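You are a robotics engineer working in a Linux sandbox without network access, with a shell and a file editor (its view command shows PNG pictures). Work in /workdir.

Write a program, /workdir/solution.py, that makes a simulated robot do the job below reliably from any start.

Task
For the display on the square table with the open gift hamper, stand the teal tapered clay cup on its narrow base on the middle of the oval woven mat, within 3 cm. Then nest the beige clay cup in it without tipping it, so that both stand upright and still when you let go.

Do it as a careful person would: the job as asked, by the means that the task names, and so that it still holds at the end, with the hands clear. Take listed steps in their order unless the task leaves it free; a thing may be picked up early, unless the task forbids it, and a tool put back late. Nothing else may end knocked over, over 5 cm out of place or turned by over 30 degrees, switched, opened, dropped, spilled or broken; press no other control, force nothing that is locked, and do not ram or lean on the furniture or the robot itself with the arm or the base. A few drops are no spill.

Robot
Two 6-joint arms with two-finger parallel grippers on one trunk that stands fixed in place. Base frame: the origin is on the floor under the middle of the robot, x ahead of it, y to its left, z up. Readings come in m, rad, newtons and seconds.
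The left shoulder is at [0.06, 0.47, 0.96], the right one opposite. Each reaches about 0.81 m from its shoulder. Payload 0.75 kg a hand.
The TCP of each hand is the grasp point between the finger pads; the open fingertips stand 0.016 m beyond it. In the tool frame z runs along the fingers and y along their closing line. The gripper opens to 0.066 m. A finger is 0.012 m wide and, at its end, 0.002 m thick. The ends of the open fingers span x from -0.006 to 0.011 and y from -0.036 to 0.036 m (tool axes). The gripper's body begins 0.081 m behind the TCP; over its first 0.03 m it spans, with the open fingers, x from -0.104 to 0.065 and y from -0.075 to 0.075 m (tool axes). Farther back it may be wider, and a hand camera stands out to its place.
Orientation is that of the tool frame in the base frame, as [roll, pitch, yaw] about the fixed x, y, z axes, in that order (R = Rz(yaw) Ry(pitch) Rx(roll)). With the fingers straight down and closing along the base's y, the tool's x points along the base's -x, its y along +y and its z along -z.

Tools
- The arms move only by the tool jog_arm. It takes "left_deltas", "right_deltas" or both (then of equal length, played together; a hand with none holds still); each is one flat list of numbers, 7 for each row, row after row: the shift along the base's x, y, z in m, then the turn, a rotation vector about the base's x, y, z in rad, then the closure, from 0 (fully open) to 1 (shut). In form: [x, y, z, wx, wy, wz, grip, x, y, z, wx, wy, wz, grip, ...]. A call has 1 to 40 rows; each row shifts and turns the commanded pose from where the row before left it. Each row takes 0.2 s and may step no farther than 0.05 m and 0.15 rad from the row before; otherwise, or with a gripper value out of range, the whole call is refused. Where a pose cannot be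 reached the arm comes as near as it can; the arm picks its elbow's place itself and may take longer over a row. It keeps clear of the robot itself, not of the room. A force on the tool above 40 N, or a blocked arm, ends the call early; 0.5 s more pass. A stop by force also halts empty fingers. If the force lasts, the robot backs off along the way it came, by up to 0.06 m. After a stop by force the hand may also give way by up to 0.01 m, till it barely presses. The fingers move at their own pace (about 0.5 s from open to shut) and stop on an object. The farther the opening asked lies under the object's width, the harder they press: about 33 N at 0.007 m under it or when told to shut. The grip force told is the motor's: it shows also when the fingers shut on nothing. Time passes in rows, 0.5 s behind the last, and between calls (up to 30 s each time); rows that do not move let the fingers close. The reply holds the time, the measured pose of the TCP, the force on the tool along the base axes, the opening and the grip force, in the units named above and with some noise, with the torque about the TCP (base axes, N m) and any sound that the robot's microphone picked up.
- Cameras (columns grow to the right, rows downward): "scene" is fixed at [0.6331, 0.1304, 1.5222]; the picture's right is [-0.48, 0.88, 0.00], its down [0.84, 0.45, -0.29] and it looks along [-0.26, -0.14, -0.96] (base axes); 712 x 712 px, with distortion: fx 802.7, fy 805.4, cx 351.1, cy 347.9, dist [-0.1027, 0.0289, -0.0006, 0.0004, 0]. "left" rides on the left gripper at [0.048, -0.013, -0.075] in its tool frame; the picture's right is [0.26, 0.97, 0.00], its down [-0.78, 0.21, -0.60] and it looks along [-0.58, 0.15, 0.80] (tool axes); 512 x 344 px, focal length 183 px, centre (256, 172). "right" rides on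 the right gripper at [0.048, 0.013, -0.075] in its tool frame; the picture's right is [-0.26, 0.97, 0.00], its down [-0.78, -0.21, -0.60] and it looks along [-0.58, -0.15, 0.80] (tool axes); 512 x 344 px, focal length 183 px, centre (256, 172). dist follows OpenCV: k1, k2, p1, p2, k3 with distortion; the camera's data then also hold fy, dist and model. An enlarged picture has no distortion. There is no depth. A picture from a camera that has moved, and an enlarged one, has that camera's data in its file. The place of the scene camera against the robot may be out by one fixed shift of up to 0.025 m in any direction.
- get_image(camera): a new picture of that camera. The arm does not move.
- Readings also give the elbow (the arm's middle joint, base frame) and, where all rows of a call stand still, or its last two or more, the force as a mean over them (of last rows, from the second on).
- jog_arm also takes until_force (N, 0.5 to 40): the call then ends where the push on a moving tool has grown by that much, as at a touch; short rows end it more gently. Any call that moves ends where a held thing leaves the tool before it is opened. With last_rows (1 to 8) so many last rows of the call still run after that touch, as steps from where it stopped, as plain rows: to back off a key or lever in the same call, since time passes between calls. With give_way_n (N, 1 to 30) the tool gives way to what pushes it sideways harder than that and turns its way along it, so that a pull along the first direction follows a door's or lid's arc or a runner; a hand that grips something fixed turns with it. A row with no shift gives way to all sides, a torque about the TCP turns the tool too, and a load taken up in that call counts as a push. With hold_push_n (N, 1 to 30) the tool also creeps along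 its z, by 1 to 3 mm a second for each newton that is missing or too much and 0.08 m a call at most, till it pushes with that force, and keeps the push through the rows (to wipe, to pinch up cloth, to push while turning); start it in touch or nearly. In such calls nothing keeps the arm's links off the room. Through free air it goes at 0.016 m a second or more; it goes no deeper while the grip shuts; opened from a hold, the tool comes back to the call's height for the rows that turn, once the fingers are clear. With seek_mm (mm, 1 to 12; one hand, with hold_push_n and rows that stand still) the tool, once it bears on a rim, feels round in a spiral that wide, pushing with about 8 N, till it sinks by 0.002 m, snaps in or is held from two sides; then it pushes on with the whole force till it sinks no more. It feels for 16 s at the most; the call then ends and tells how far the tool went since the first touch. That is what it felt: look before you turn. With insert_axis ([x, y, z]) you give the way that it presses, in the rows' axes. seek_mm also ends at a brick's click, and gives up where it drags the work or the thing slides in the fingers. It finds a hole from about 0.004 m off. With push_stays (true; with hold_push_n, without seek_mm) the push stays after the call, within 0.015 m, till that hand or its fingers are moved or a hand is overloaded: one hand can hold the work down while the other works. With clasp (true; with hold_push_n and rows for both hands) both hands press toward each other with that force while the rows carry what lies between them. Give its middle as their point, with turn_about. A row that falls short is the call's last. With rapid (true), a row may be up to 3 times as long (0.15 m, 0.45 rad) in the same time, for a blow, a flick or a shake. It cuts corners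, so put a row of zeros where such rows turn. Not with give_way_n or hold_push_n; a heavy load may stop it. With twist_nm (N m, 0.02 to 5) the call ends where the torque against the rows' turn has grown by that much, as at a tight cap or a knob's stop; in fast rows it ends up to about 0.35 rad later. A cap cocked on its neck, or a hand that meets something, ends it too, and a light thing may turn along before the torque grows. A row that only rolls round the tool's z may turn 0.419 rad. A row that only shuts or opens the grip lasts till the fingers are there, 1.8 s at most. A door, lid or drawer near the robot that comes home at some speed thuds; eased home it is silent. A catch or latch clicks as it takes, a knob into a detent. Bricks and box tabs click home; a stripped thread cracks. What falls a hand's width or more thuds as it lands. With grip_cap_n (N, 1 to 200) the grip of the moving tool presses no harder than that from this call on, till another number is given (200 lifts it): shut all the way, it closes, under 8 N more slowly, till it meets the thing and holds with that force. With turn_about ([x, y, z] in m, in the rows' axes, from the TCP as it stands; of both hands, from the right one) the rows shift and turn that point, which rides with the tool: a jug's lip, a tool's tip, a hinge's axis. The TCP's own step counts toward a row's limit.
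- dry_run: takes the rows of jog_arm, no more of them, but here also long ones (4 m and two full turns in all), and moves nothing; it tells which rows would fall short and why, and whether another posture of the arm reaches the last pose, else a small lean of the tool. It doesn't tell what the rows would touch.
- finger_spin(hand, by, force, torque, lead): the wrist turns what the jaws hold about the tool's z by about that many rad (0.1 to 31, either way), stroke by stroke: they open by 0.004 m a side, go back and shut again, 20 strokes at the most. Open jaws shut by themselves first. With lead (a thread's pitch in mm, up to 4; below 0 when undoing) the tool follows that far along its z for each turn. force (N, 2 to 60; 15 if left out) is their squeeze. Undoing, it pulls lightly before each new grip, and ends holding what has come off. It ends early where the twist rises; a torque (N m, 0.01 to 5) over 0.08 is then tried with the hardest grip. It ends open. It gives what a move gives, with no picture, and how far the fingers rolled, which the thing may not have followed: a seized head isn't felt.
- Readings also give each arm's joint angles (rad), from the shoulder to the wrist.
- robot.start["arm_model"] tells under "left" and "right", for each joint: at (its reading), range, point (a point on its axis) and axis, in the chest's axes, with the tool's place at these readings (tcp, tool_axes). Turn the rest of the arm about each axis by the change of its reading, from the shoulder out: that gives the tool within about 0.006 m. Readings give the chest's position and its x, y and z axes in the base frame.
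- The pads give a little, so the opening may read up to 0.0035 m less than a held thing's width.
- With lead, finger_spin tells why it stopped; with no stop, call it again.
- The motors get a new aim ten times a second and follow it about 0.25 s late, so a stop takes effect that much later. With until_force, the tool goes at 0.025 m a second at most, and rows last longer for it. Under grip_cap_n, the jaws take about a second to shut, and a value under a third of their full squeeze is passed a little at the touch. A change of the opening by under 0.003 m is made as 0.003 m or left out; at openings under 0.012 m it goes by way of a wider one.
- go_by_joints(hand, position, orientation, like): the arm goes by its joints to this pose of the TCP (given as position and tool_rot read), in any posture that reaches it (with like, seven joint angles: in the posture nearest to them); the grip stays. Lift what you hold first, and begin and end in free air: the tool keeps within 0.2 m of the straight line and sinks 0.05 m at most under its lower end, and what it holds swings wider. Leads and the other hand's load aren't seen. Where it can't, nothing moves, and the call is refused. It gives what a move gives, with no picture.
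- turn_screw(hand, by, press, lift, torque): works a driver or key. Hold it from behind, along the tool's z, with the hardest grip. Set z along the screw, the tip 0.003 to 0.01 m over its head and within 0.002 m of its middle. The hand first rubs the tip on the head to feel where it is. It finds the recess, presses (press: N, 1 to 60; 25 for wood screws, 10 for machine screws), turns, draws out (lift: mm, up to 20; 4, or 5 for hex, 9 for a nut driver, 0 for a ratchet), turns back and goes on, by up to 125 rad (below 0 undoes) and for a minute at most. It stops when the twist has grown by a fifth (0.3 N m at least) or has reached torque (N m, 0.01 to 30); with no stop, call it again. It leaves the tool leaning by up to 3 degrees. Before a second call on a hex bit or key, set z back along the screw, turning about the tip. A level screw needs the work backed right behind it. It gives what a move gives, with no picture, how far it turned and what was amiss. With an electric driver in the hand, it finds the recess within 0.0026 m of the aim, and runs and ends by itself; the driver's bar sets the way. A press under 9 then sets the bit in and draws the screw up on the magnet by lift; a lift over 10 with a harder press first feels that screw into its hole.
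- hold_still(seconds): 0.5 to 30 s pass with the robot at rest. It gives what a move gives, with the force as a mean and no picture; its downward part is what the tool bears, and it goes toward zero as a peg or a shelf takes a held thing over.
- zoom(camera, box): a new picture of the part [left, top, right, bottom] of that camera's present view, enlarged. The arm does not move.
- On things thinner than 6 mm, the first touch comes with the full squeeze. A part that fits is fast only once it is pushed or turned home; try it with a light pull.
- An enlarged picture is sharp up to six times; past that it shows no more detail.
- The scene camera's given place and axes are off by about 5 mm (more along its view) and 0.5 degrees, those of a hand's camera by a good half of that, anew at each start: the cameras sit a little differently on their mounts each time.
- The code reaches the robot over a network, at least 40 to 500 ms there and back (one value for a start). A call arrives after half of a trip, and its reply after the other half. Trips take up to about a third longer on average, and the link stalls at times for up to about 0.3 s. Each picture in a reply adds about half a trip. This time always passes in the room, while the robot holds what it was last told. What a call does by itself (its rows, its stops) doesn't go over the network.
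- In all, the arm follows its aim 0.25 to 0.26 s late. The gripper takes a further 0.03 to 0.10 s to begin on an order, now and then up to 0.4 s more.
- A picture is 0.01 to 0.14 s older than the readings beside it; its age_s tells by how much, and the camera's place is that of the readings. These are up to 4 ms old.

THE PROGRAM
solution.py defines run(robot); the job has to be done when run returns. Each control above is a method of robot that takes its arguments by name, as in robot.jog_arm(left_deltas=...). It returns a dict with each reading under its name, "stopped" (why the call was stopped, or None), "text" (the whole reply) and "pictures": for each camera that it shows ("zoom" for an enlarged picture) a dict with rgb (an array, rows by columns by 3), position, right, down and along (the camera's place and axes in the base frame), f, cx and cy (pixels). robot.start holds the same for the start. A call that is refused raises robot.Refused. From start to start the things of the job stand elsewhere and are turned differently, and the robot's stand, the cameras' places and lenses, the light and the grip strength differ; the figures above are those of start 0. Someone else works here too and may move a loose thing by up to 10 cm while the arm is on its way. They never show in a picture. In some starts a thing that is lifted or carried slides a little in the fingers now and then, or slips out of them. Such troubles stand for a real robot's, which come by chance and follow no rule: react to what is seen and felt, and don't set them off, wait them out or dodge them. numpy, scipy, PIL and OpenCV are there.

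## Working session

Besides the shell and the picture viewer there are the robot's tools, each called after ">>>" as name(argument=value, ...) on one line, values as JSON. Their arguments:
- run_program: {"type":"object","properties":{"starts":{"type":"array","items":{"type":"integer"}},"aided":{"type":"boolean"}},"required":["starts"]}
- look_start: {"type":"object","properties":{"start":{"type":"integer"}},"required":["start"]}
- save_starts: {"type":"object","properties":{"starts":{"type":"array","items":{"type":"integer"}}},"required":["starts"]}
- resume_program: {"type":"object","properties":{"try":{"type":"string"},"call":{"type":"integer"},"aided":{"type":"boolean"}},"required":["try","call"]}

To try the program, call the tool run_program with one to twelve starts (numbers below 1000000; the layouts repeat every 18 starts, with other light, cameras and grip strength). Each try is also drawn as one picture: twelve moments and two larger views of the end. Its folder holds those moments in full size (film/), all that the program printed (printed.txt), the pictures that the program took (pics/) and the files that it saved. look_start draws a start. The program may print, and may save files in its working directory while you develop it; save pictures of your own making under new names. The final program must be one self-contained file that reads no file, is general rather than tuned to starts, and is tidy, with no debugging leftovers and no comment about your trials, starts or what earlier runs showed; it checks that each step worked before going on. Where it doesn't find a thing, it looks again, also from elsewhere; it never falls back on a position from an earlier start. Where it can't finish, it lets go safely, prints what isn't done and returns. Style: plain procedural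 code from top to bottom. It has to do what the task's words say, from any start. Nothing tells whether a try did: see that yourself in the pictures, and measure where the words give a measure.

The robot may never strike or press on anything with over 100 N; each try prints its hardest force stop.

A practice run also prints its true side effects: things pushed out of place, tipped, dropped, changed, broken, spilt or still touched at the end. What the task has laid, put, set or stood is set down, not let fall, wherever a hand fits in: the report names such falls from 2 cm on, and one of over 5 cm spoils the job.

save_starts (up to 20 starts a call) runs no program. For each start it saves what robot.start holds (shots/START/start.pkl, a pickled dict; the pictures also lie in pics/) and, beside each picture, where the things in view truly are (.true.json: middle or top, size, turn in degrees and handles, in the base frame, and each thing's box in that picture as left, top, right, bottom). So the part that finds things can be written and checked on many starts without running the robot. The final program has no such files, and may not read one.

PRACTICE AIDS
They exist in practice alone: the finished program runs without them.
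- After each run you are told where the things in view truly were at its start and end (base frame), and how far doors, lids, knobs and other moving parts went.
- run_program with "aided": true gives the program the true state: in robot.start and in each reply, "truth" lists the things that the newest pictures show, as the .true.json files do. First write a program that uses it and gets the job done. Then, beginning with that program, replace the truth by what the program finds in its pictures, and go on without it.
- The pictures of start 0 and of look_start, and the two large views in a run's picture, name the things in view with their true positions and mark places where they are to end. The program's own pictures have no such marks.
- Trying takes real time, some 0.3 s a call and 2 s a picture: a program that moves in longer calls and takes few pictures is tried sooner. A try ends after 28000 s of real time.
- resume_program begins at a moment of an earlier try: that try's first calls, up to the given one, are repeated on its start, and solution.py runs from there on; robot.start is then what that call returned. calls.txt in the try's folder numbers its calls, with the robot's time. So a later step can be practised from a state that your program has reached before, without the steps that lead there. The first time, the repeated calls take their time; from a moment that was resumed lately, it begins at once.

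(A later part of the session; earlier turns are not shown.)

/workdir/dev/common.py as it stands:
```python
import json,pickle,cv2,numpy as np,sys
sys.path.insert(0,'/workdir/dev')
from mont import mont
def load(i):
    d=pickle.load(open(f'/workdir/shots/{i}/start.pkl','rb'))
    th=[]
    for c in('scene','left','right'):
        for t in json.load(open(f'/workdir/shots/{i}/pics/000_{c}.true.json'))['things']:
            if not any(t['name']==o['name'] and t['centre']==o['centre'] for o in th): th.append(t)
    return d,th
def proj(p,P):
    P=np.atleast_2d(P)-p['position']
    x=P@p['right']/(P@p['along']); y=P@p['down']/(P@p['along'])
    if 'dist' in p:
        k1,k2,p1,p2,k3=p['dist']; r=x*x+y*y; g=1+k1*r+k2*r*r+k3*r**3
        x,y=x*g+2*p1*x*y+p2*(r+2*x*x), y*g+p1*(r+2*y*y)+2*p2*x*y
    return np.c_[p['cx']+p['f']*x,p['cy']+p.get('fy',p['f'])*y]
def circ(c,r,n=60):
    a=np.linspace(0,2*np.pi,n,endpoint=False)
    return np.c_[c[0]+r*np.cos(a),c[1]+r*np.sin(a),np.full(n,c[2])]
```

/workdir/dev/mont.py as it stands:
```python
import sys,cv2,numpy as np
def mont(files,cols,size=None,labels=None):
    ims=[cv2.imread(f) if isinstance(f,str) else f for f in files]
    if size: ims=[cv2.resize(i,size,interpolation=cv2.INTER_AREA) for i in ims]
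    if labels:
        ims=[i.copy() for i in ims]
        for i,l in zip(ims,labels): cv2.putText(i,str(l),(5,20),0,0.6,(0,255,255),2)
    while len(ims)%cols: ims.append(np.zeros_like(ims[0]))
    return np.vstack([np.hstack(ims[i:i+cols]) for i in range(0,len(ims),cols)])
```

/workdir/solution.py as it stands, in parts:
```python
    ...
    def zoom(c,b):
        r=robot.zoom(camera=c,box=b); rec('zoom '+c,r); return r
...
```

View /workdir/runs/002_start0/film.png

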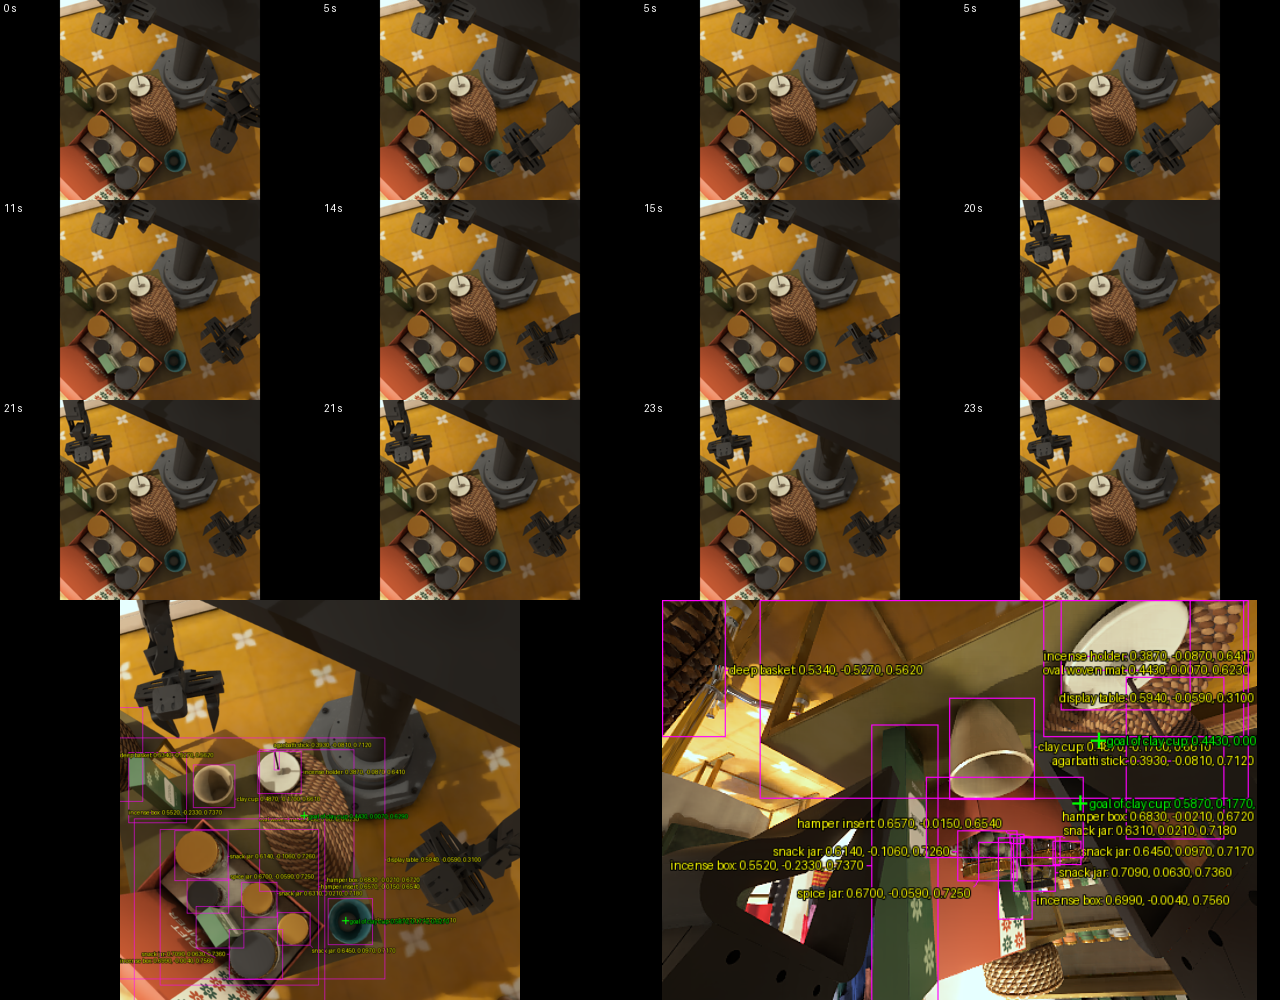

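```bash
cd /workdir; python3 - <<'E'
import sys; sys.path.insert(0,'dev')
from common import *
import glob
P='runs/002_start0/pics/'
for f in sorted(glob.glob(P+'*zoom.png')): print(f,cv2.imread(f).shape,open(f[:-3]+'json').read())
cv2.imwrite('view/a.png',mont([P+x+'.png' for x in['006_left','009_left','012_left','016_left','020_left','024_left','029_right','032_right','036_right']],3,(640,430)))
cv2.imwrite('view/b.png',mont([P+x+'.png' for x in['014_zoom','021_zoom','025_zoom','037_zoom']],2,(900,605)))
cv2.imwrite('view/c.png',mont([P+x+'.png' for x in['001_zoom','002_zoom','010_scene','026_scene']],2,(712,712)))
E
```

```text
runs/002_start0/pics/001_zoom.png (712, 712, 3) {"position": [0.6331, 0.1304, 1.5222], "right": [-0.476, 0.8795, 0.0], "down": [0.8405, 0.4549, -0.2942], "along": [-0.2587, -0.14, -0.9557], "f": 4638.7, "cx": 10.6, "cy": -938.0, "age_s": 0.037}
runs/002_start0/pics/002_zoom.png (712, 712, 3) {"position": [0.6331, 0.1304, 1.5222], "right": [-0.476, 0.8795, 0.0], "down": [0.8405, 0.4549, -0.2942], "along": [-0.2587, -0.14, -0.9557], "f": 4671.3, "cx": 1435.9, "cy": 460.6, "age_s": 0.027}
runs/002_start0/pics/014_zoom.png (344, 512, 3) {"position": [0.4988, 0.2205, 0.8066], "right": [0.265, 0.9629, -0.0512], "down": [0.6783, -0.1484, 0.7197], "along": [0.6853, -0.2254, -0.6924], "f": 366.3, "cx": 256.0, "cy": 172.0, "age_s": 0.015}
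runs/002_start0/pics/021_zoom.png (344, 512, 3) {"position": [0.4247, 0.2873, 0.7174], "right": [0.3878, 0.9086, -0.1553], "down": [0.3561, 0.0078, 0.9344], "along": [0.8502, -0.4176, -0.3205], "f": 366.3, "cx": 256.0, "cy": 172.0, "age_s": 0.044}
runs/002_start0/pics/025_zoom.png (344, 512, 3) {"position": [0.4208, 0.2895, 0.6671], "right": [0.4281, 0.8797, -0.207], "down": [0.1499, 0.1567, 0.9762], "along": [0.8912, -0.449, -0.0648], "f": 366.3, "cx": 256.0, "cy": 172.0, "age_s": 0.041}
runs/002_start0/pics/033_zoom.png (344, 512, 3) {"position": [0.367, -0.2548, 0.8405], "right": [-0.4426, 0.8908, 0.1035], "down": [0.5344, 0.1692, 0.8281], "along": [0.7201, 0.4218, -0.5509], "f": 366.3, "cx": 256.0, "cy": 172.0, "age_s": 0.019}
runs/002_start0/pics/037_zoom.png (344, 512, 3) {"position": [0.3516, -0.2698, 0.8001], "right": [-0.4561, 0.8801, 0.1323], "down": [0.465, 0.109, 0.8786], "along": [0.7587, 0.4623, -0.459], "f": 366.3, "cx": 256.0, "cy": 172.0, "age_s": 0.046}
```

View /workdir/view/a.png

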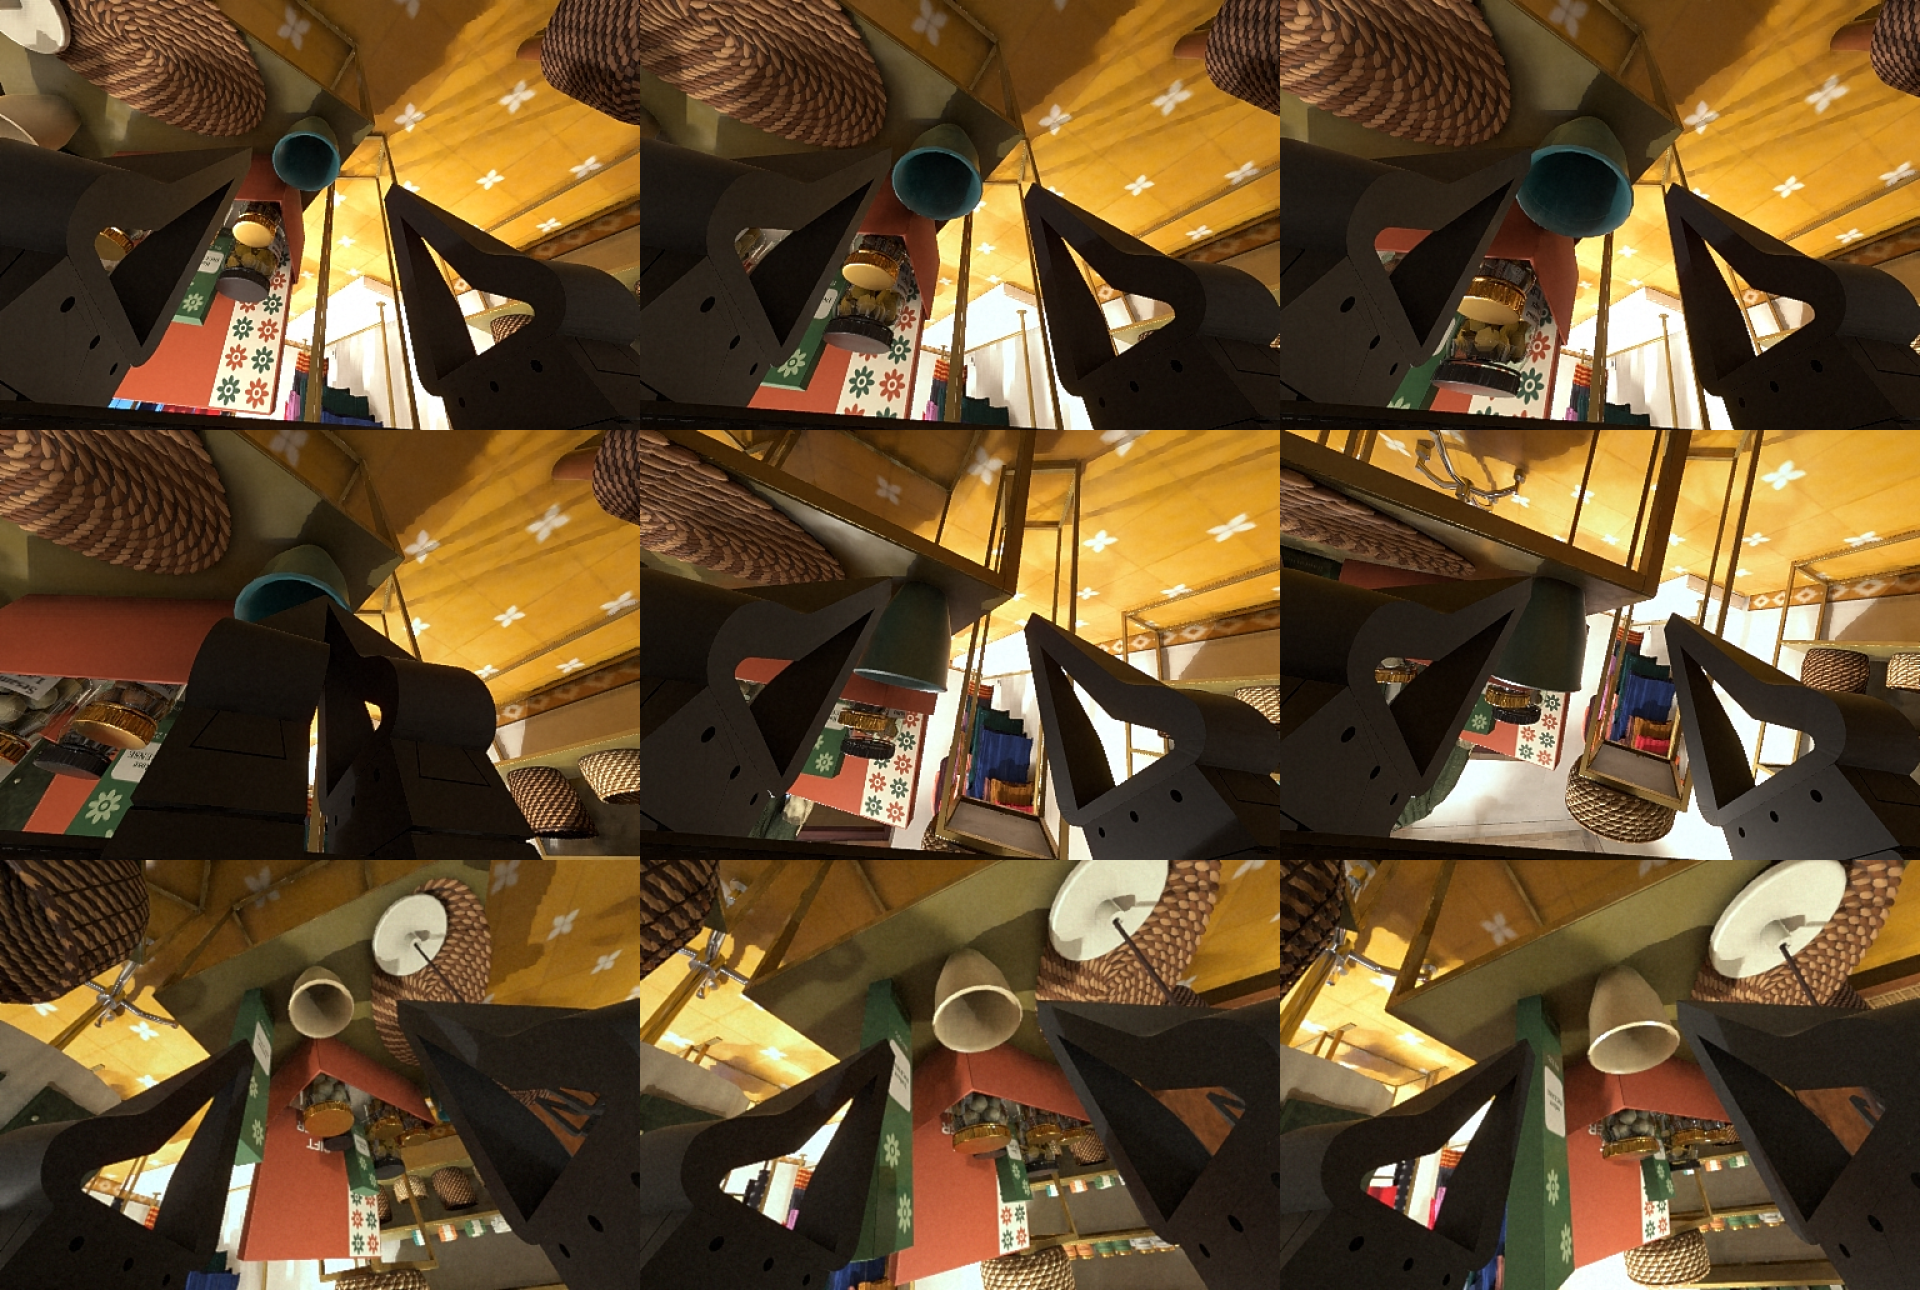

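View /workdir/view/b.png

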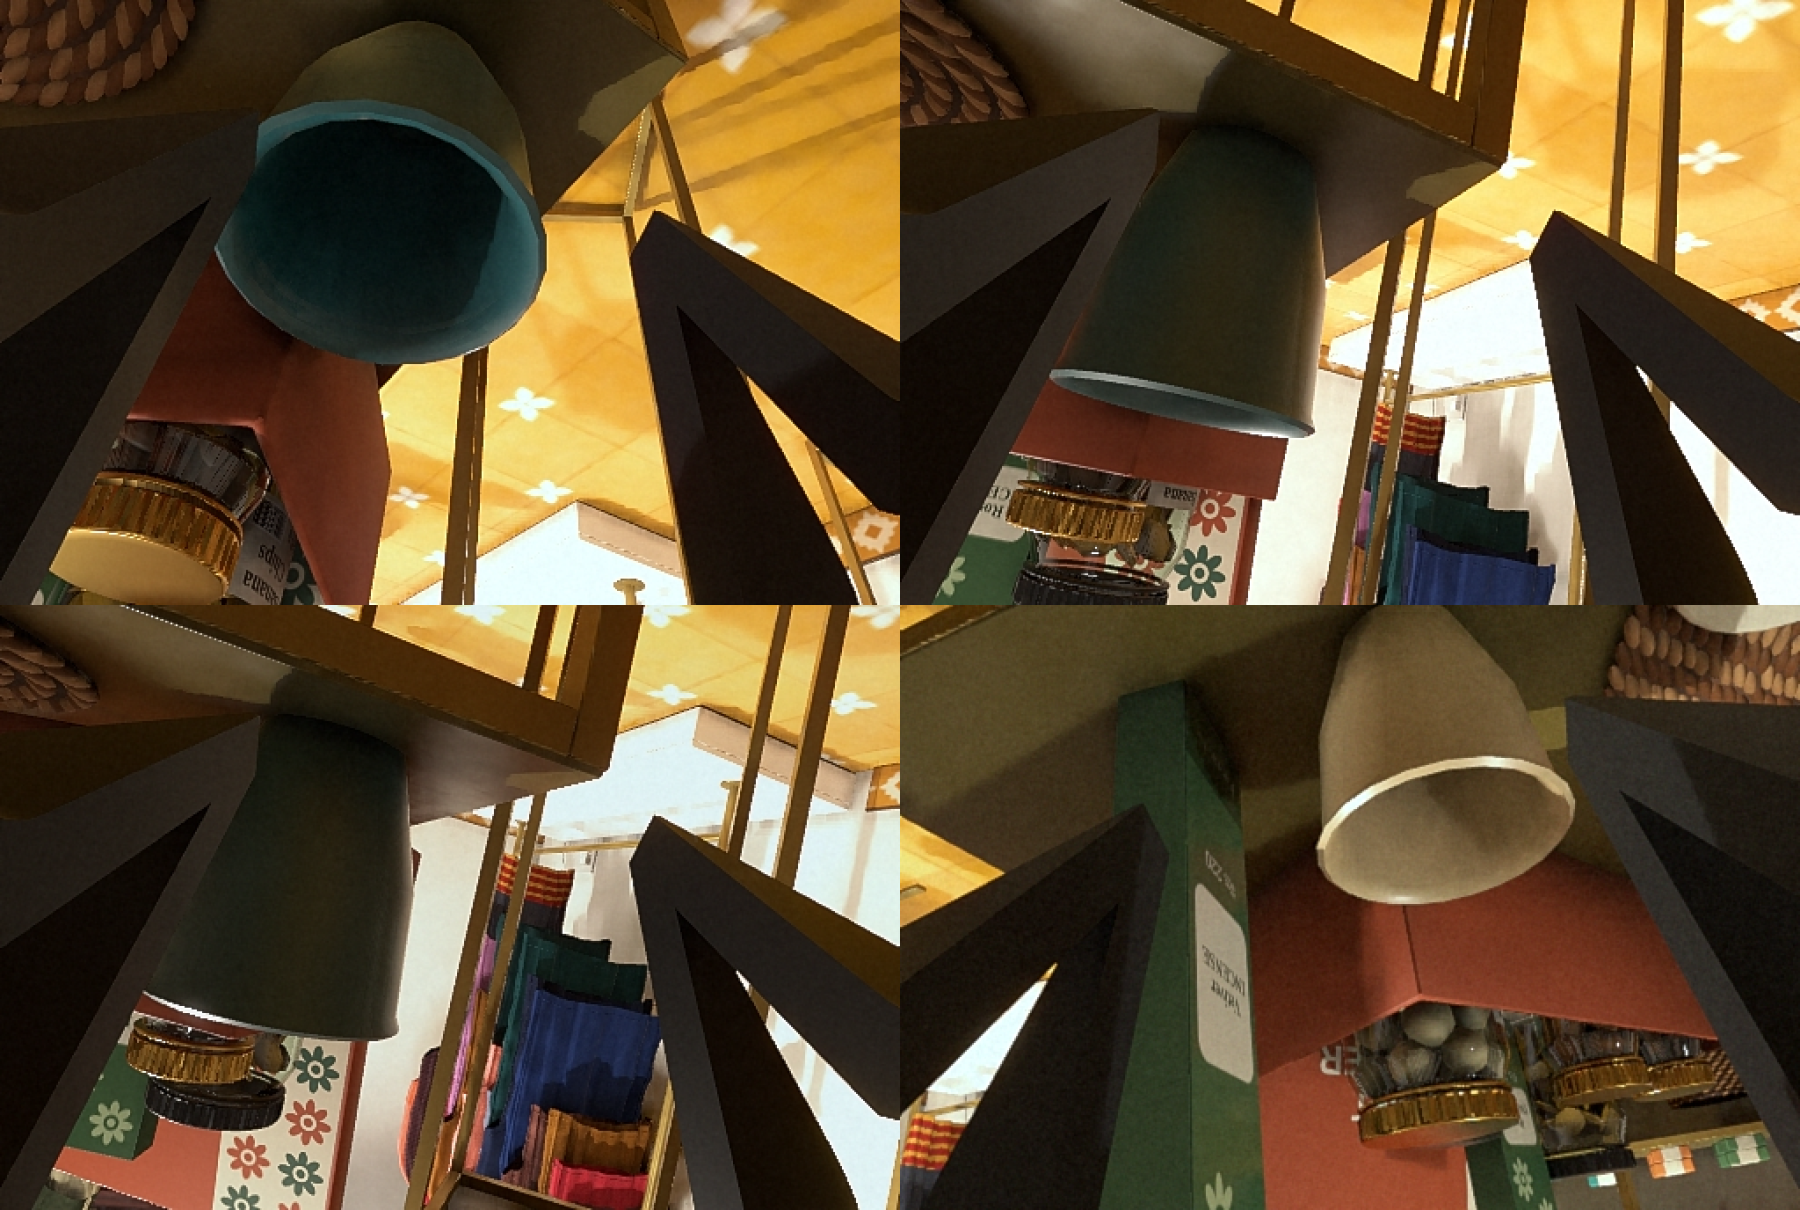

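View /workdir/view/c.png

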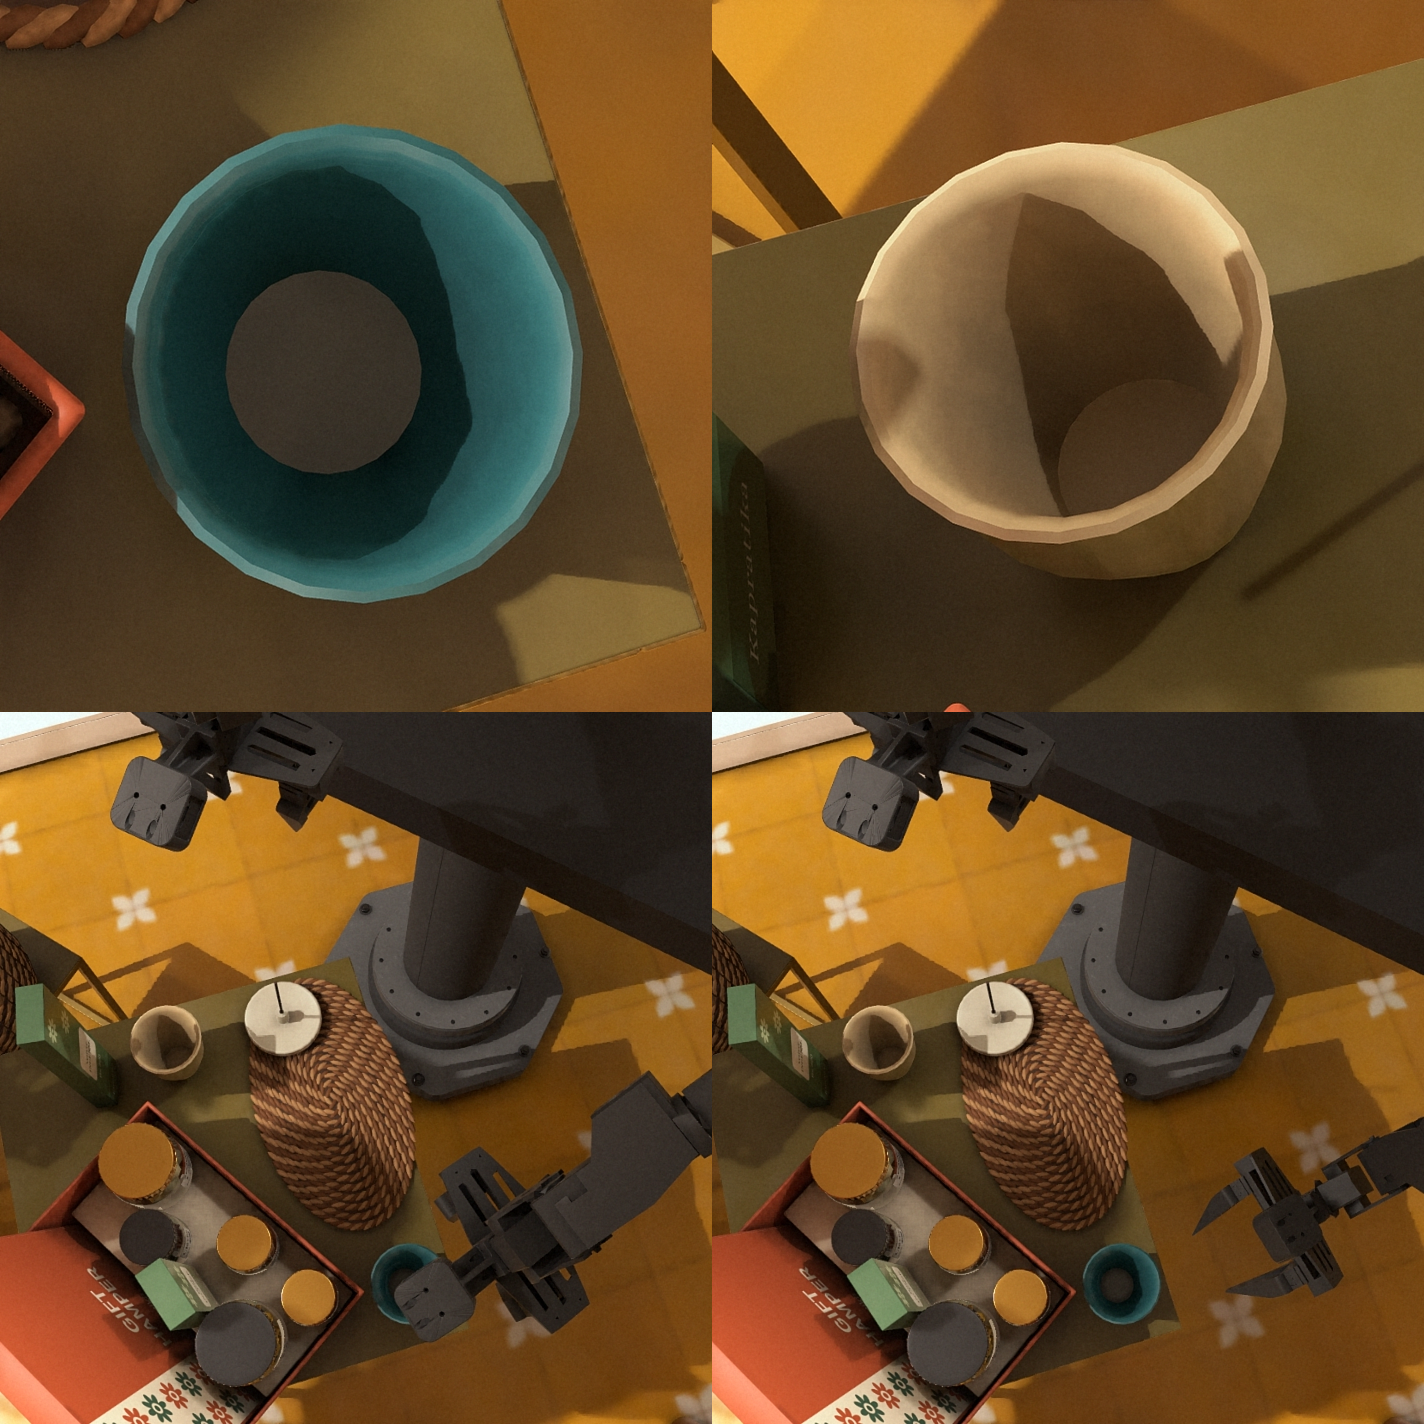

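```bash
cd /workdir; cat >> dev/common.py <<'E'
from scipy.spatial.transform import Rotation as Rot
from scipy.optimize import least_squares
def thing_pts(t):
    c=np.array(t['centre']); s=np.array(t['size'])/2; n=t['name']
    if t['tilt']>3: return None
    a=np.linspace(0,2*np.pi,48,endpoint=False); e=np.c_[np.cos(a),np.sin(a)]
    def ring(k,z): return np.c_[e*s[:2]*k,np.full(48,z)]
    if n=='clay cup': L=np.vstack([ring(1,s[2]),ring(.88,-0.0),ring(.6,-s[2])])
    elif n in('incense box','hamper box','hamper insert','display table'): L=np.array([[x,y,z] for x in(-1,1) for y in(-1,1) for z in(-1,1)])*s
    elif 'jar' in n: L=np.vstack([ring(.95,s[2]),ring(1,0),ring(1,-s[2])])
    elif n=='oval woven mat': L=np.vstack([ring(1,s[2]),ring(1,-s[2])])
    elif n=='incense holder': L=np.vstack([ring(1,-s[2]),ring(1,-s[2]+0.01)])
    else: return None
    return c+Rot.from_euler('z',t['yaw'],degrees=True).apply(L)
def moved(p,x):
    R=Rot.from_rotvec(x[3:]); q=dict(p); q['position']=np.array(p['position'])+x[:3]
    for k in('right','down','along'): q[k]=R.apply(np.array(p[k]))
    return q
def true_cam(p,things,verbose=False):
    T=[(thing_pts(t),np.array(t['box'],float),t['name']) for t in things if 'box' in t]
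    T=[(P,b,n) for P,b,n in T if P is not None and ((P-p['position'])@p['along']).min()>0.03 and np.abs(b).max()<900]
    def res(x):
        q=moved(p,x); o=[]
        for P,b,n in T:
            u=proj(q,P); o.append(np.r_[u.min(0),u.max(0)]-b)
        return np.r_[np.concatenate(o),x[:3]/0.03,x[3:]/0.3]
    s=least_squares(res,np.zeros(6),x_scale=0.01); s=least_squares(res,s.x,loss='cauchy',f_scale=1,x_scale=0.01)
    r=res(s.x)[:-6]
    if verbose:
        for (P,b,n),e in zip(T,r.reshape(-1,4)): print('    ',n,b,e.round(1))
    return s.x,np.median(np.abs(r)),len(T)
E
python3 - <<'E'
import sys; sys.path.insert(0,'dev')
from common import *
np.set_printoptions(suppress=True,linewidth=200)
for i in range(18):
    d,_=load(i)
    for c in('scene','left','right'):
        th=json.load(open(f'shots/{i}/pics/000_{c}.true.json'))['things']
        try: x,e,n=true_cam(d['pictures'][c],th,i==0 and c!='left')
        except Exception as ex: print(i,c,'-'); continue
        print(i,c,(x[:3]*1000).round(1),np.degrees(x[3:]).round(2),round(e,2),n)
L=pickle.load(open('runs/002_start0/log.pkl','rb'))
for tag,r in L:
    if tag in('left','right'):
        if tag=='left' and 0: print(r.keys())
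        x,e,n=true_cam(r['pictures'][tag],r['truth'])
        print(tag,r['pictures'][tag]['position'],(x[:3]*1000).round(1),np.degrees(x[3:]).round(2),round(e,2),n)
print(L[5][1].keys(),L[5][1]['text'])
E
```

```text
     clay cup [370. 531. 449. 613.] [ 2.   0.2 -1.8 -1.1]
     oval woven mat [248. 266. 416. 518.] [ 1.1 -1.9 -1.3  1. ]
     clay cup [130. 293. 204. 369.] [-0.6  1.3 -0.6 -1.6]
     snack jar [280. 556. 338. 614.] [-0.2  0.1 -0.2 -0.5]
     incense box [ 15. 271. 118. 396.] [ 0.4  0.5  0.8 -0.3]
     incense holder [245. 269. 322. 344.] [-0.5  0.2 -0.1  0.6]
     snack jar [216. 502. 279. 564.] [-0.3  0.3  0.9 -0.3]
     snack jar [ 97. 410. 192. 499.] [ 0.1 -0.8  1.3  0. ]
     snack jar [194. 586. 289. 675.] [-0.1  0.5 -0.9 -0.5]
     incense box [135. 545. 220. 619.] [-0.1  0.4  3.5 -0. ]
     spice jar [119. 496. 193. 557.] [-0.6 -0.1  0.4  2. ]
     hamper insert [ 71. 408. 353. 685.] [-0.3 -1.   1.1  0.8]
     hamper box [ 25. 389. 364. 723.] [-16.3  -1.    0.8  25.1]
0 scene [-3.   5.  -5.6] [ 0.06 -0.21 -0.03] 0.59 13
0 left [-47.5 129.2 -15.6] [-11.53  -4.71  -8.65] 13.34 11
     oval woven mat [254.  53. 368. 151.] [-0.9  1.   0.2  0.8]
     clay cup [227. 136. 262. 174.] [ 0.5 -0.6 -0.7  0. ]
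     incense box [200. 161. 241. 251.] [ 0.2 -0.2  0.2 -0.1]
     incense holder [248.  73. 290. 118.] [ 0.4  0.1  0.1 -0.2]
     snack jar [320. 184. 353. 212.] [-0.1 -6.6  0.3  0.8]
     snack jar [267. 187. 303. 226.] [-0.2 -7.9 -0.   0.2]
     snack jar [338. 197. 377. 245.] [-5.1 -3.4  5.2 -0. ]
     incense box [312. 202. 358. 258.] [-0.5 -0.6 -0.1  0.2]
     spice jar [297. 196. 320. 233.] [-5.4 -1.   0.5  0.5]
     hamper insert [266. 184. 355. 215.] [ -0.9 -22.5  21.6   0.1]
     hamper box [262. 160. 347. 240.] [ 0.1 -1.8 43.7  0. ]
0 right [ 1.6 -4.2  5.4] [2.04 1.57 0.33] 0.52 11
1 scene [-1.   5.1 -0.3] [0.07 0.1  0.25] 0.42 9
1 left [-173.5  101.7 -162.3] [-14.9  -22.4   -2.91] 7.25 7
1 right [ 0.7 -1.4  5.7] [ 0.44  1.78 -3.5 ] 0.44 7
2 scene [10.4 10.7 -1.8] [-0.45 -0.41 -0.1 ] 0.4 10
2 left [ 21.6 103.2 -43.8] [-13.3   -0.36  -4.83] 9.94 9
2 right [-4.6  5.9 -0.5] [ 1.37 -1.34 -4.8 ] 0.39 8
3 scene [11.6 -0.2 -2.5] [-0.47  0.29  0.1 ] 0.79 13
3 left -
3 right [-5.9  4.3  9.7] [-3.09  3.28  3.6 ] 0.95 13
4 scene [-7.2 -0.8 10.2] [ 0.8  -0.35  0.2 ] 0.63 14
4 left [ 1.2 11.9  4.2] [-0.54  3.65 -0.63] 1.02 10
4 right [-4.5  0.9 -0.1] [-0.56 -0.11 -1.99] 0.69 12
5 scene [ 6.9  6.7 -2.8] [-0.2  -0.11 -0.37] 0.35 9
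5 left [-214.2   45.3  -99.6] [ -4.7  -23.79   4.53] 11.64 6
5 right [ 3.  -3.5 -1.8] [-0.57  1.31 -2.17] 0.51 7
6 scene [-13.8  -0.4  -1. ] [ 0.38 -0.07 -0.1 ] 0.66 13
6 left [-2.2 -2.6  5.2] [-4.82  1.24  4.75] 0.64 12
6 right [   0.7 -338.4 -626.7] [ 64.29 -11.46   9.26] 1.82 3
7 scene [-12.8   7.9  -9. ] [-0.28 -0.43  0.48] 0.68 14
7 left [-5.6 -3.9  2.7] [-3.78 -0.02  1.16] 3.61 12
7 right [ 3.4 -5.4  0.1] [-0.92  0.47  0.13] 0.99 12
8 scene [ 4.  -1.4 -7.7] [-0.28 -0.13 -0.06] 0.44 13
8 left [-3.3 -6.   4.9] [ 1.39 -0.15  3.46] 1.62 10
8 right [ 3.  -2.1 -8.5] [-2.99 -1.14  2.92] 0.68 11
9 scene [  7.3  -9.2 -10. ] [ 0.82  0.02 -0.3 ] 0.33 10
9 left [ -2.2 169.1 -85.7] [-18.01  -7.13  -9.2 ] 15.62 7
9 right [-2.4 -1.4  2. ] [ 2.86  0.2  -0.41] 0.31 9
10 scene [-5.9 -3.5  5.9] [-0.16 -0.31 -0.18] 0.33 8
10 left [-3.1 -5.4 -7. ] [ 1.16 -3.76 -1.06] 0.52 7
10 right [ 2.1 -4.  -0.6] [-1.14  1.05 -0.25] 0.39 6
11 scene [ 9.  -4.7 -6.5] [ 0.13 -0.11 -0.17] 0.61 12
11 left [33.9 43.2 18.5] [-4.27  5.66 -7.05] 7.14 5
11 right [-4.4 -6.2  5.7] [1.26 1.   1.17] 0.53 10
12 scene [-3.7  1.4 -4. ] [ 0.6   0.06 -0.29] 0.64 13
12 left [-4.9 -6.7  1.2] [ 0.78 -3.27 -1.27] 2.17 11
12 right [ 5.8 -7.4  5.8] [-0.33  3.1  -2.23] 0.71 11
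13 scene [-1.5 -2.6 -5.2] [-0.03  0.07 -0.36] 0.64 14
13 left [ 84.8 100.4 115.5] [-4.03 16.02 -4.36] 15.58 6
13 right [-0.7 -2.   2.2] [-1.63 -1.33  0.72] 1.87 14
14 scene [ 8.2 -7.9 -2.1] [ 0.22  0.26 -0.28] 0.46 12
14 left [-281.4  101.9  263.5] [ 5.63 -6.6   8.09] 16.66 6
14 right [ 0.3 -0.4  9.3] [0.47 1.61 1.29] 0.54 10
15 scene [16.9 -6.6  8.7] [-0.34  0.87 -0.16] 0.64 12
15 left [-2.  -5.   4.7] [-0.67 -0.9  -1.78] 0.76 11
15 right [-10.5   8.8   1.8] [-1.61 -2.37  1.63] 0.48 11
16 scene [  1.6 -15.7   3.5] [-0.08  0.62 -0.59] 0.49 9
16 left [ 2.3 -7.7  1. ] [ 2.05 -3.54 -3.66] 0.43 7
16 right [ 0.9 -4.3 -1. ] [0.58 2.13 1.17] 0.33 7
17 scene [-4.1 -6.5 -8. ] [-0.11  0.18  0.13] 0.45 13
17 left [-4.7  1.7  6.1] [ 2.32  0.15 -1.18] 3.49 6
17 right [-4.2 -4.9  1.9] [-0.22  0.65  2.19] 0.37 11Traceback (most recent call last):
  File "<stdin>", line 15, in <module>
  File "/workdir/dev/common.py", line 47, in true_cam
    s=least_squares(res,np.zeros(6),x_scale=0.01); s=least_squares(res,s.x,loss='cauchy',f_scale=1,x_scale=0.01)
    return func(*args, **kwargs)
    vector_fun = VectorFunction(
        fun_wrapped,
    ...<6 lines>...
        workers=workers
    )
    self._update_fun()
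    ~~~~~~~~~~~~~~~~^^
    self.f = self.fun_wrapped(xp_copy(self.x))
             ~~~~~~~~~~~~~~~~^^^^^^^^^^^^^^^^^
    return np.atleast_1d(self.fun(x))
                         ~~~~~~~~^^^
    return self.f(x, *self.args, **self.kwargs)
           ~~~~~~^^^^^^^^^^^^^^^^^^^^^^^^^^^^^^
  File "/workdir/dev/common.py", line 46, in res
    return np.r_[np.concatenate(o),x[:3]/0.03,x[3:]/0.3]
                 ~~~~~~~~~~~~~~^^^
ValueError: need at least one array to concatenate
```

```bash
cd /workdir; python3 - <<'E'
import sys; sys.path.insert(0,'dev')
from common import *
np.set_printoptions(suppress=True,linewidth=200)
L=pickle.load(open('runs/002_start0/log.pkl','rb'))
r=L[5][1]; print(r.keys(),r['text']); print(r['truth'][:3])
print(json.load(open('shots/0/pics/000_left.true.json'))['things'])
print(L[4][1].keys())
E
```

```text
dict_keys(['stopped', 'text', 'taken', 'truth', 'pictures']) taken
[{'name': 'clay cup', 'centre': [0.587, 0.177, 0.661], 'size': [0.078, 0.074, 0.082], 'yaw': -135.0, 'tilt': 0, 'foot_top_z': [0.62, 0.702]}, {'name': 'oval woven mat', 'centre': [0.443, 0.007, 0.623], 'size': [0.308, 0.176, 0.006], 'yaw': -135.0, 'tilt': 0, 'foot_top_z': [0.62, 0.626]}, {'name': 'clay cup', 'centre': [0.487, -0.17, 0.661], 'size': [0.078, 0.074, 0.082], 'yaw': 137.0, 'tilt': 0, 'foot_top_z': [0.62, 0.702]}]
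[{'name': 'clay cup', 'centre': [0.587, 0.177, 0.661], 'size': [0.078, 0.074, 0.082], 'yaw': -135.0, 'tilt': 0, 'foot_top_z': [0.62, 0.702], 'box': [188, 138, 228, 182]}, {'name': 'oval woven mat', 'centre': [0.443, 0.007, 0.623], 'size': [0.308, 0.176, 0.006], 'yaw': -135.0, 'tilt': 0, 'foot_top_z': [0.62, 0.626], 'box': [58, 0, 201, 120]}, {'name': 'clay cup', 'centre': [0.487, -0.17, 0.661], 'size': [0.078, 0.074, 0.082], 'yaw': 137.0, 'tilt': 0, 'foot_top_z': [0.62, 0.702], 'box': [0, 21, 42, 72]}, {'name': 'agarbatti stick', 'centre': [0.393, -0.081, 0.712], 'size': [0.003, 0.003, 0.15], 'yaw': -135.0, 'tilt': 8, 'foot_top_z': [0.637, 0.786]}, {'name': 'snack jar', 'centre': [0.645, 0.097, 0.717], 'size': [0.054, 0.054, 0.066], 'yaw': -170.0, 'tilt': 0, 'foot_top_z': [0.684, 0.75], 'box': [165, 179, 180, 203]}, {'name': 'incense box', 'centre': [0.552, -0.233, 0.737], 'size': [0.055, 0.026, 0.235], 'yaw': -143.0, 'tilt': 0, 'foot_top_z': [0.62, 0.855], 'box': [0, 71, 20, 93]}, {'name': 'incense holder', 'centre': [0.387, -0.087, 0.641], 'size': [0.09, 0.09, 0.03], 'yaw': -135.0, 'tilt': 0, 'foot_top_z': [0.626, 0.656], 'box': [34, 0, 93, 24]}, {'name': 'snack jar', 'centre': [0.631, 0.021, 0.718], 'size': [0.056, 0.056, 0.068], 'yaw': -162.0, 'tilt': 0, 'foot_top_z': [0.684, 0.752], 'box': [94, 182, 122, 191]}, {'name': 'snack jar', 'centre': [0.614, -0.106, 0.726], 'size': [0.078, 0.078, 0.085], 'yaw': -146.0, 'tilt': 0, 'foot_top_z': [0.684, 0.769]}, {'name': 'snack jar', 'centre': [0.709, 0.063, 0.736], 'size': [0.076, 0.076, 0.105], 'yaw': -178.0, 'tilt': 0, 'foot_top_z': [0.684, 0.789]}, {'name': 'incense box', 'centre': [0.699, -0.004, 0.756], 'size': [0.055, 0.026, 0.145], 'yaw': -115.0, 'tilt': 0, 'foot_top_z': [0.684, 0.829], 'box': [77, 184, 114, 219]}, {'name':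 'spice jar', 'centre': [0.67, -0.059, 0.725], 'size': [0.056, 0.056, 0.082], 'yaw': -154.0, 'tilt': 0, 'foot_top_z': [0.684, 0.766], 'box': [76, 182, 93, 195]}, {'name': 'hamper insert', 'centre': [0.657, -0.015, 0.654], 'size': [0.275, 0.132, 0.06], 'yaw': -102.0, 'tilt': 0, 'foot_top_z': [0.624, 0.684], 'box': [165, 180, 182, 208]}, {'name': 'hamper box', 'centre': [0.683, -0.021, 0.672], 'size': [0.29, 0.2, 0.105], 'yaw': -102.0, 'tilt': 0, 'foot_top_z': [0.62, 0.725], 'box': [0, 91, 193, 237]}]
dict_keys(['stopped', 'text', 'clock', 'left_position', 'left_tool_rot', 'left_contact_force', 'left_torque', 'left_grip_width', 'left_grasp_force', 'left_joint angles', 'left_elbow', 'right_position', 'right_tool_rot', 'right_contact_force', 'right_torque', 'right_grip_width', 'right_grasp_force', 'right_joint angles', 'right_elbow', "left joints allow a turn about the tool's z of", 'chest position', 'chest axes', 'truth', 'pictures'])
```

```bash
cd /workdir; python3 - <<'E'
import sys; sys.path.insert(0,'dev')
from common import *
np.set_printoptions(suppress=True,linewidth=200)
seen={}
cups=[]
for i in range(18):
    d,th=load(i)
    m=[t for t in th if t['name']=='oval woven mat'][0]; a=np.radians(m['yaw']+180); u=np.array([np.cos(a),np.sin(a)]); v=np.array([u[1],-u[0]])
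    row=[]
    for t in th:
        q=np.array(t['centre'][:2])-m['centre'][:2]; uv=np.array([q@u,q@v]).round(3)
        if t['name']=='clay cup': row.append(uv); continue
        seen.setdefault((t['name'],tuple(t['size'])),[]).append((uv,t['foot_top_z'],(t['yaw']-m['yaw'])%360,t['tilt']))
    sh=[np.array([0.06,s*0.47])-m['centre'][:2] for s in(1,-1)]
    print(i,row,'shoulders',[np.array([s@u,s@v]).round(2) for s in sh])
for k,v in seen.items(): print(k,len(v),v[0],np.ptp([x[0] for x in v],axis=0))
E
```

```text
0 [array([ 0.222, -0.018]), array([-0.094,  0.156])] shoulders [array([ 0.06, -0.6 ]), array([-0.61,  0.07])]
1 [array([ 0.221, -0.018]), array([-0.129,  0.158])] shoulders [array([ 0.01, -0.59]), array([-0.66,  0.07])]
2 [array([ 0.222, -0.018]), array([-0.117,  0.158])] shoulders [array([ 0.04, -0.56]), array([-0.63,  0.11])]
3 [array([ 0.222, -0.018]), array([-0.115,  0.164])] shoulders [array([-0.26, -0.98]), array([-0.26, -0.04])]
4 [array([ 0.216, -0.029]), array([-0.109,  0.156])] shoulders [array([ 0.06, -0.63]), array([-0.61,  0.04])]
5 [array([ 0.233, -0.037]), array([-0.094,  0.158])] shoulders [array([ 0.06, -0.61]), array([-0.61,  0.05])]
6 [array([ 0.222, -0.018]), array([-0.114,  0.15 ])] shoulders [array([-0.02, -0.26]), array([-0.96, -0.26])]
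7 [array([ 0.223, -0.018]), array([-0.098,  0.162])] shoulders [array([ 0.04, -0.56]), array([-0.63,  0.11])]
8 [array([ 0.222, -0.018]), array([-0.105,  0.158])] shoulders [array([ 0.06, -0.61]), array([-0.61,  0.05])]
9 [array([ 0.252, -0.036]), array([-0.115,  0.175])] shoulders [array([ 0.03, -0.61]), array([-0.63,  0.06])]
10 [array([ 0.228, -0.039]), array([-0.093,  0.158])] shoulders [array([ 0.04, -0.61]), array([-0.63,  0.06])]
11 [array([ 0.238, -0.033]), array([-0.124,  0.151])] shoulders [array([ 0.04, -0.61]), array([-0.63,  0.06])]
12 [array([ 0.221, -0.018]), array([-0.117,  0.154])] shoulders [array([ 0.06, -0.58]), array([-0.61,  0.09])]
13 [array([ 0.222, -0.018]), array([-0.132,  0.153])] shoulders [array([ 0.03, -0.56]), array([-0.64,  0.11])]
14 [array([ 0.247, -0.035]), array([-0.096,  0.147])] shoulders [array([ 0.06, -0.57]), array([-0.61,  0.09])]
15 [array([ 0.214, -0.038]), array([-0.112,  0.155])] shoulders [array([ 0.06, -0.58]), array([-0.61,  0.08])]
16 [array([ 0.222, -0.018]), array([-0.134,  0.154])] shoulders [array([ 0.02, -0.61]), array([-0.65,  0.06])]
17 [array([ 0.219, -0.037]), array([-0.107,  0.153])] shoulders [array([ 0.01, -0.62]), array([-0.66,  0.04])]
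('oval woven mat', (0.308, 0.176, 0.006)) 18 (array([0., 0.]), [0.62, 0.626], 0.0, 0) [0. 0.]
('agarbatti stick', (0.003, 0.003, 0.15)) 18 (array([-0.098,  0.027]), [0.637, 0.786], 0.0, 8) [0.002 0.002]
('snack jar', (0.054, 0.054, 0.066)) 18 (array([0.206, 0.079]), [0.684, 0.75], 325.0, 0) [0.002 0.002]
('incense box', (0.055, 0.026, 0.235)) 18 (array([-0.093,  0.247]), [0.62, 0.855], 352.0, 0) [0.001 0.001]
('incense holder', (0.09, 0.09, 0.03)) 18 (array([-0.106,  0.027]), [0.626, 0.656], 0.0, 0) [0.002 0.001]
('snack jar', (0.056, 0.056, 0.068)) 18 (array([0.143, 0.123]), [0.684, 0.752], 333.0, 0) [0.001 0.001]
('snack jar', (0.078, 0.078, 0.085)) 18 (array([0.041, 0.201]), [0.684, 0.769], 349.0, 0) [0.001 0.002]
('snack jar', (0.076, 0.076, 0.105)) 14 (array([0.228, 0.148]), [0.684, 0.789], 317.0, 0) [0.001 0.001]
('incense box', (0.055, 0.026, 0.145)) 14 (array([0.173, 0.189]), [0.684, 0.829], 20.0, 0) [0.001 0.001]
('spice jar', (0.056, 0.056, 0.082)) 15 (array([0.114, 0.207]), [0.684, 0.766], 341.0, 0) [0.002 0.002]
('hamper insert', (0.275, 0.132, 0.06)) 12 (array([0.136, 0.167]), [0.624, 0.684], 33.0, 0) [0.001 0.001]
('hamper box', (0.29, 0.2, 0.105)) 10 (array([0.15, 0.19]), [0.62, 0.725], 33.0, 0) [0.001 0.001]
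('hamper lid', (0.275, 0.28, 0.028)) 9 (array([0.199, 0.266]), [0.624, 0.903], 33.0, 77) [0.001 0.001]
('display table', (0.452, 0.452, 0.62)) 3 (array([0.06 , 0.155]), [0.0, 0.62], 0.0, 0) [0.002 0.001]
```

```bash
cd /workdir; python3 - <<'E'
import sys; sys.path.insert(0,'dev')
from common import *
P='runs/002_start0/pics/'
ims=[]
for n,box in(('021_zoom',(60,40,280,270)),('025_zoom',(50,40,270,270)),('037_zoom',(200,-20,420,210))):
    im=cv2.imread(P+n+'.png').astype(float)
    im=(255*(im/255)**0.5).astype(np.uint8)
    M=np.array([[3,0,-3*box[0]],[0,3,-3*box[1]]],float)
    im=cv2.warpAffine(im,M,(660,690),flags=cv2.INTER_CUBIC)
    for k in range(0,700,60):
        cv2.line(im,(k,0),(k,8),(0,255,255)); cv2.line(im,(0,k),(8,k),(0,255,255))
    ims.append(im)
cv2.imwrite('view/a.png',np.hstack(ims))
E
```

```text
(no output)
```

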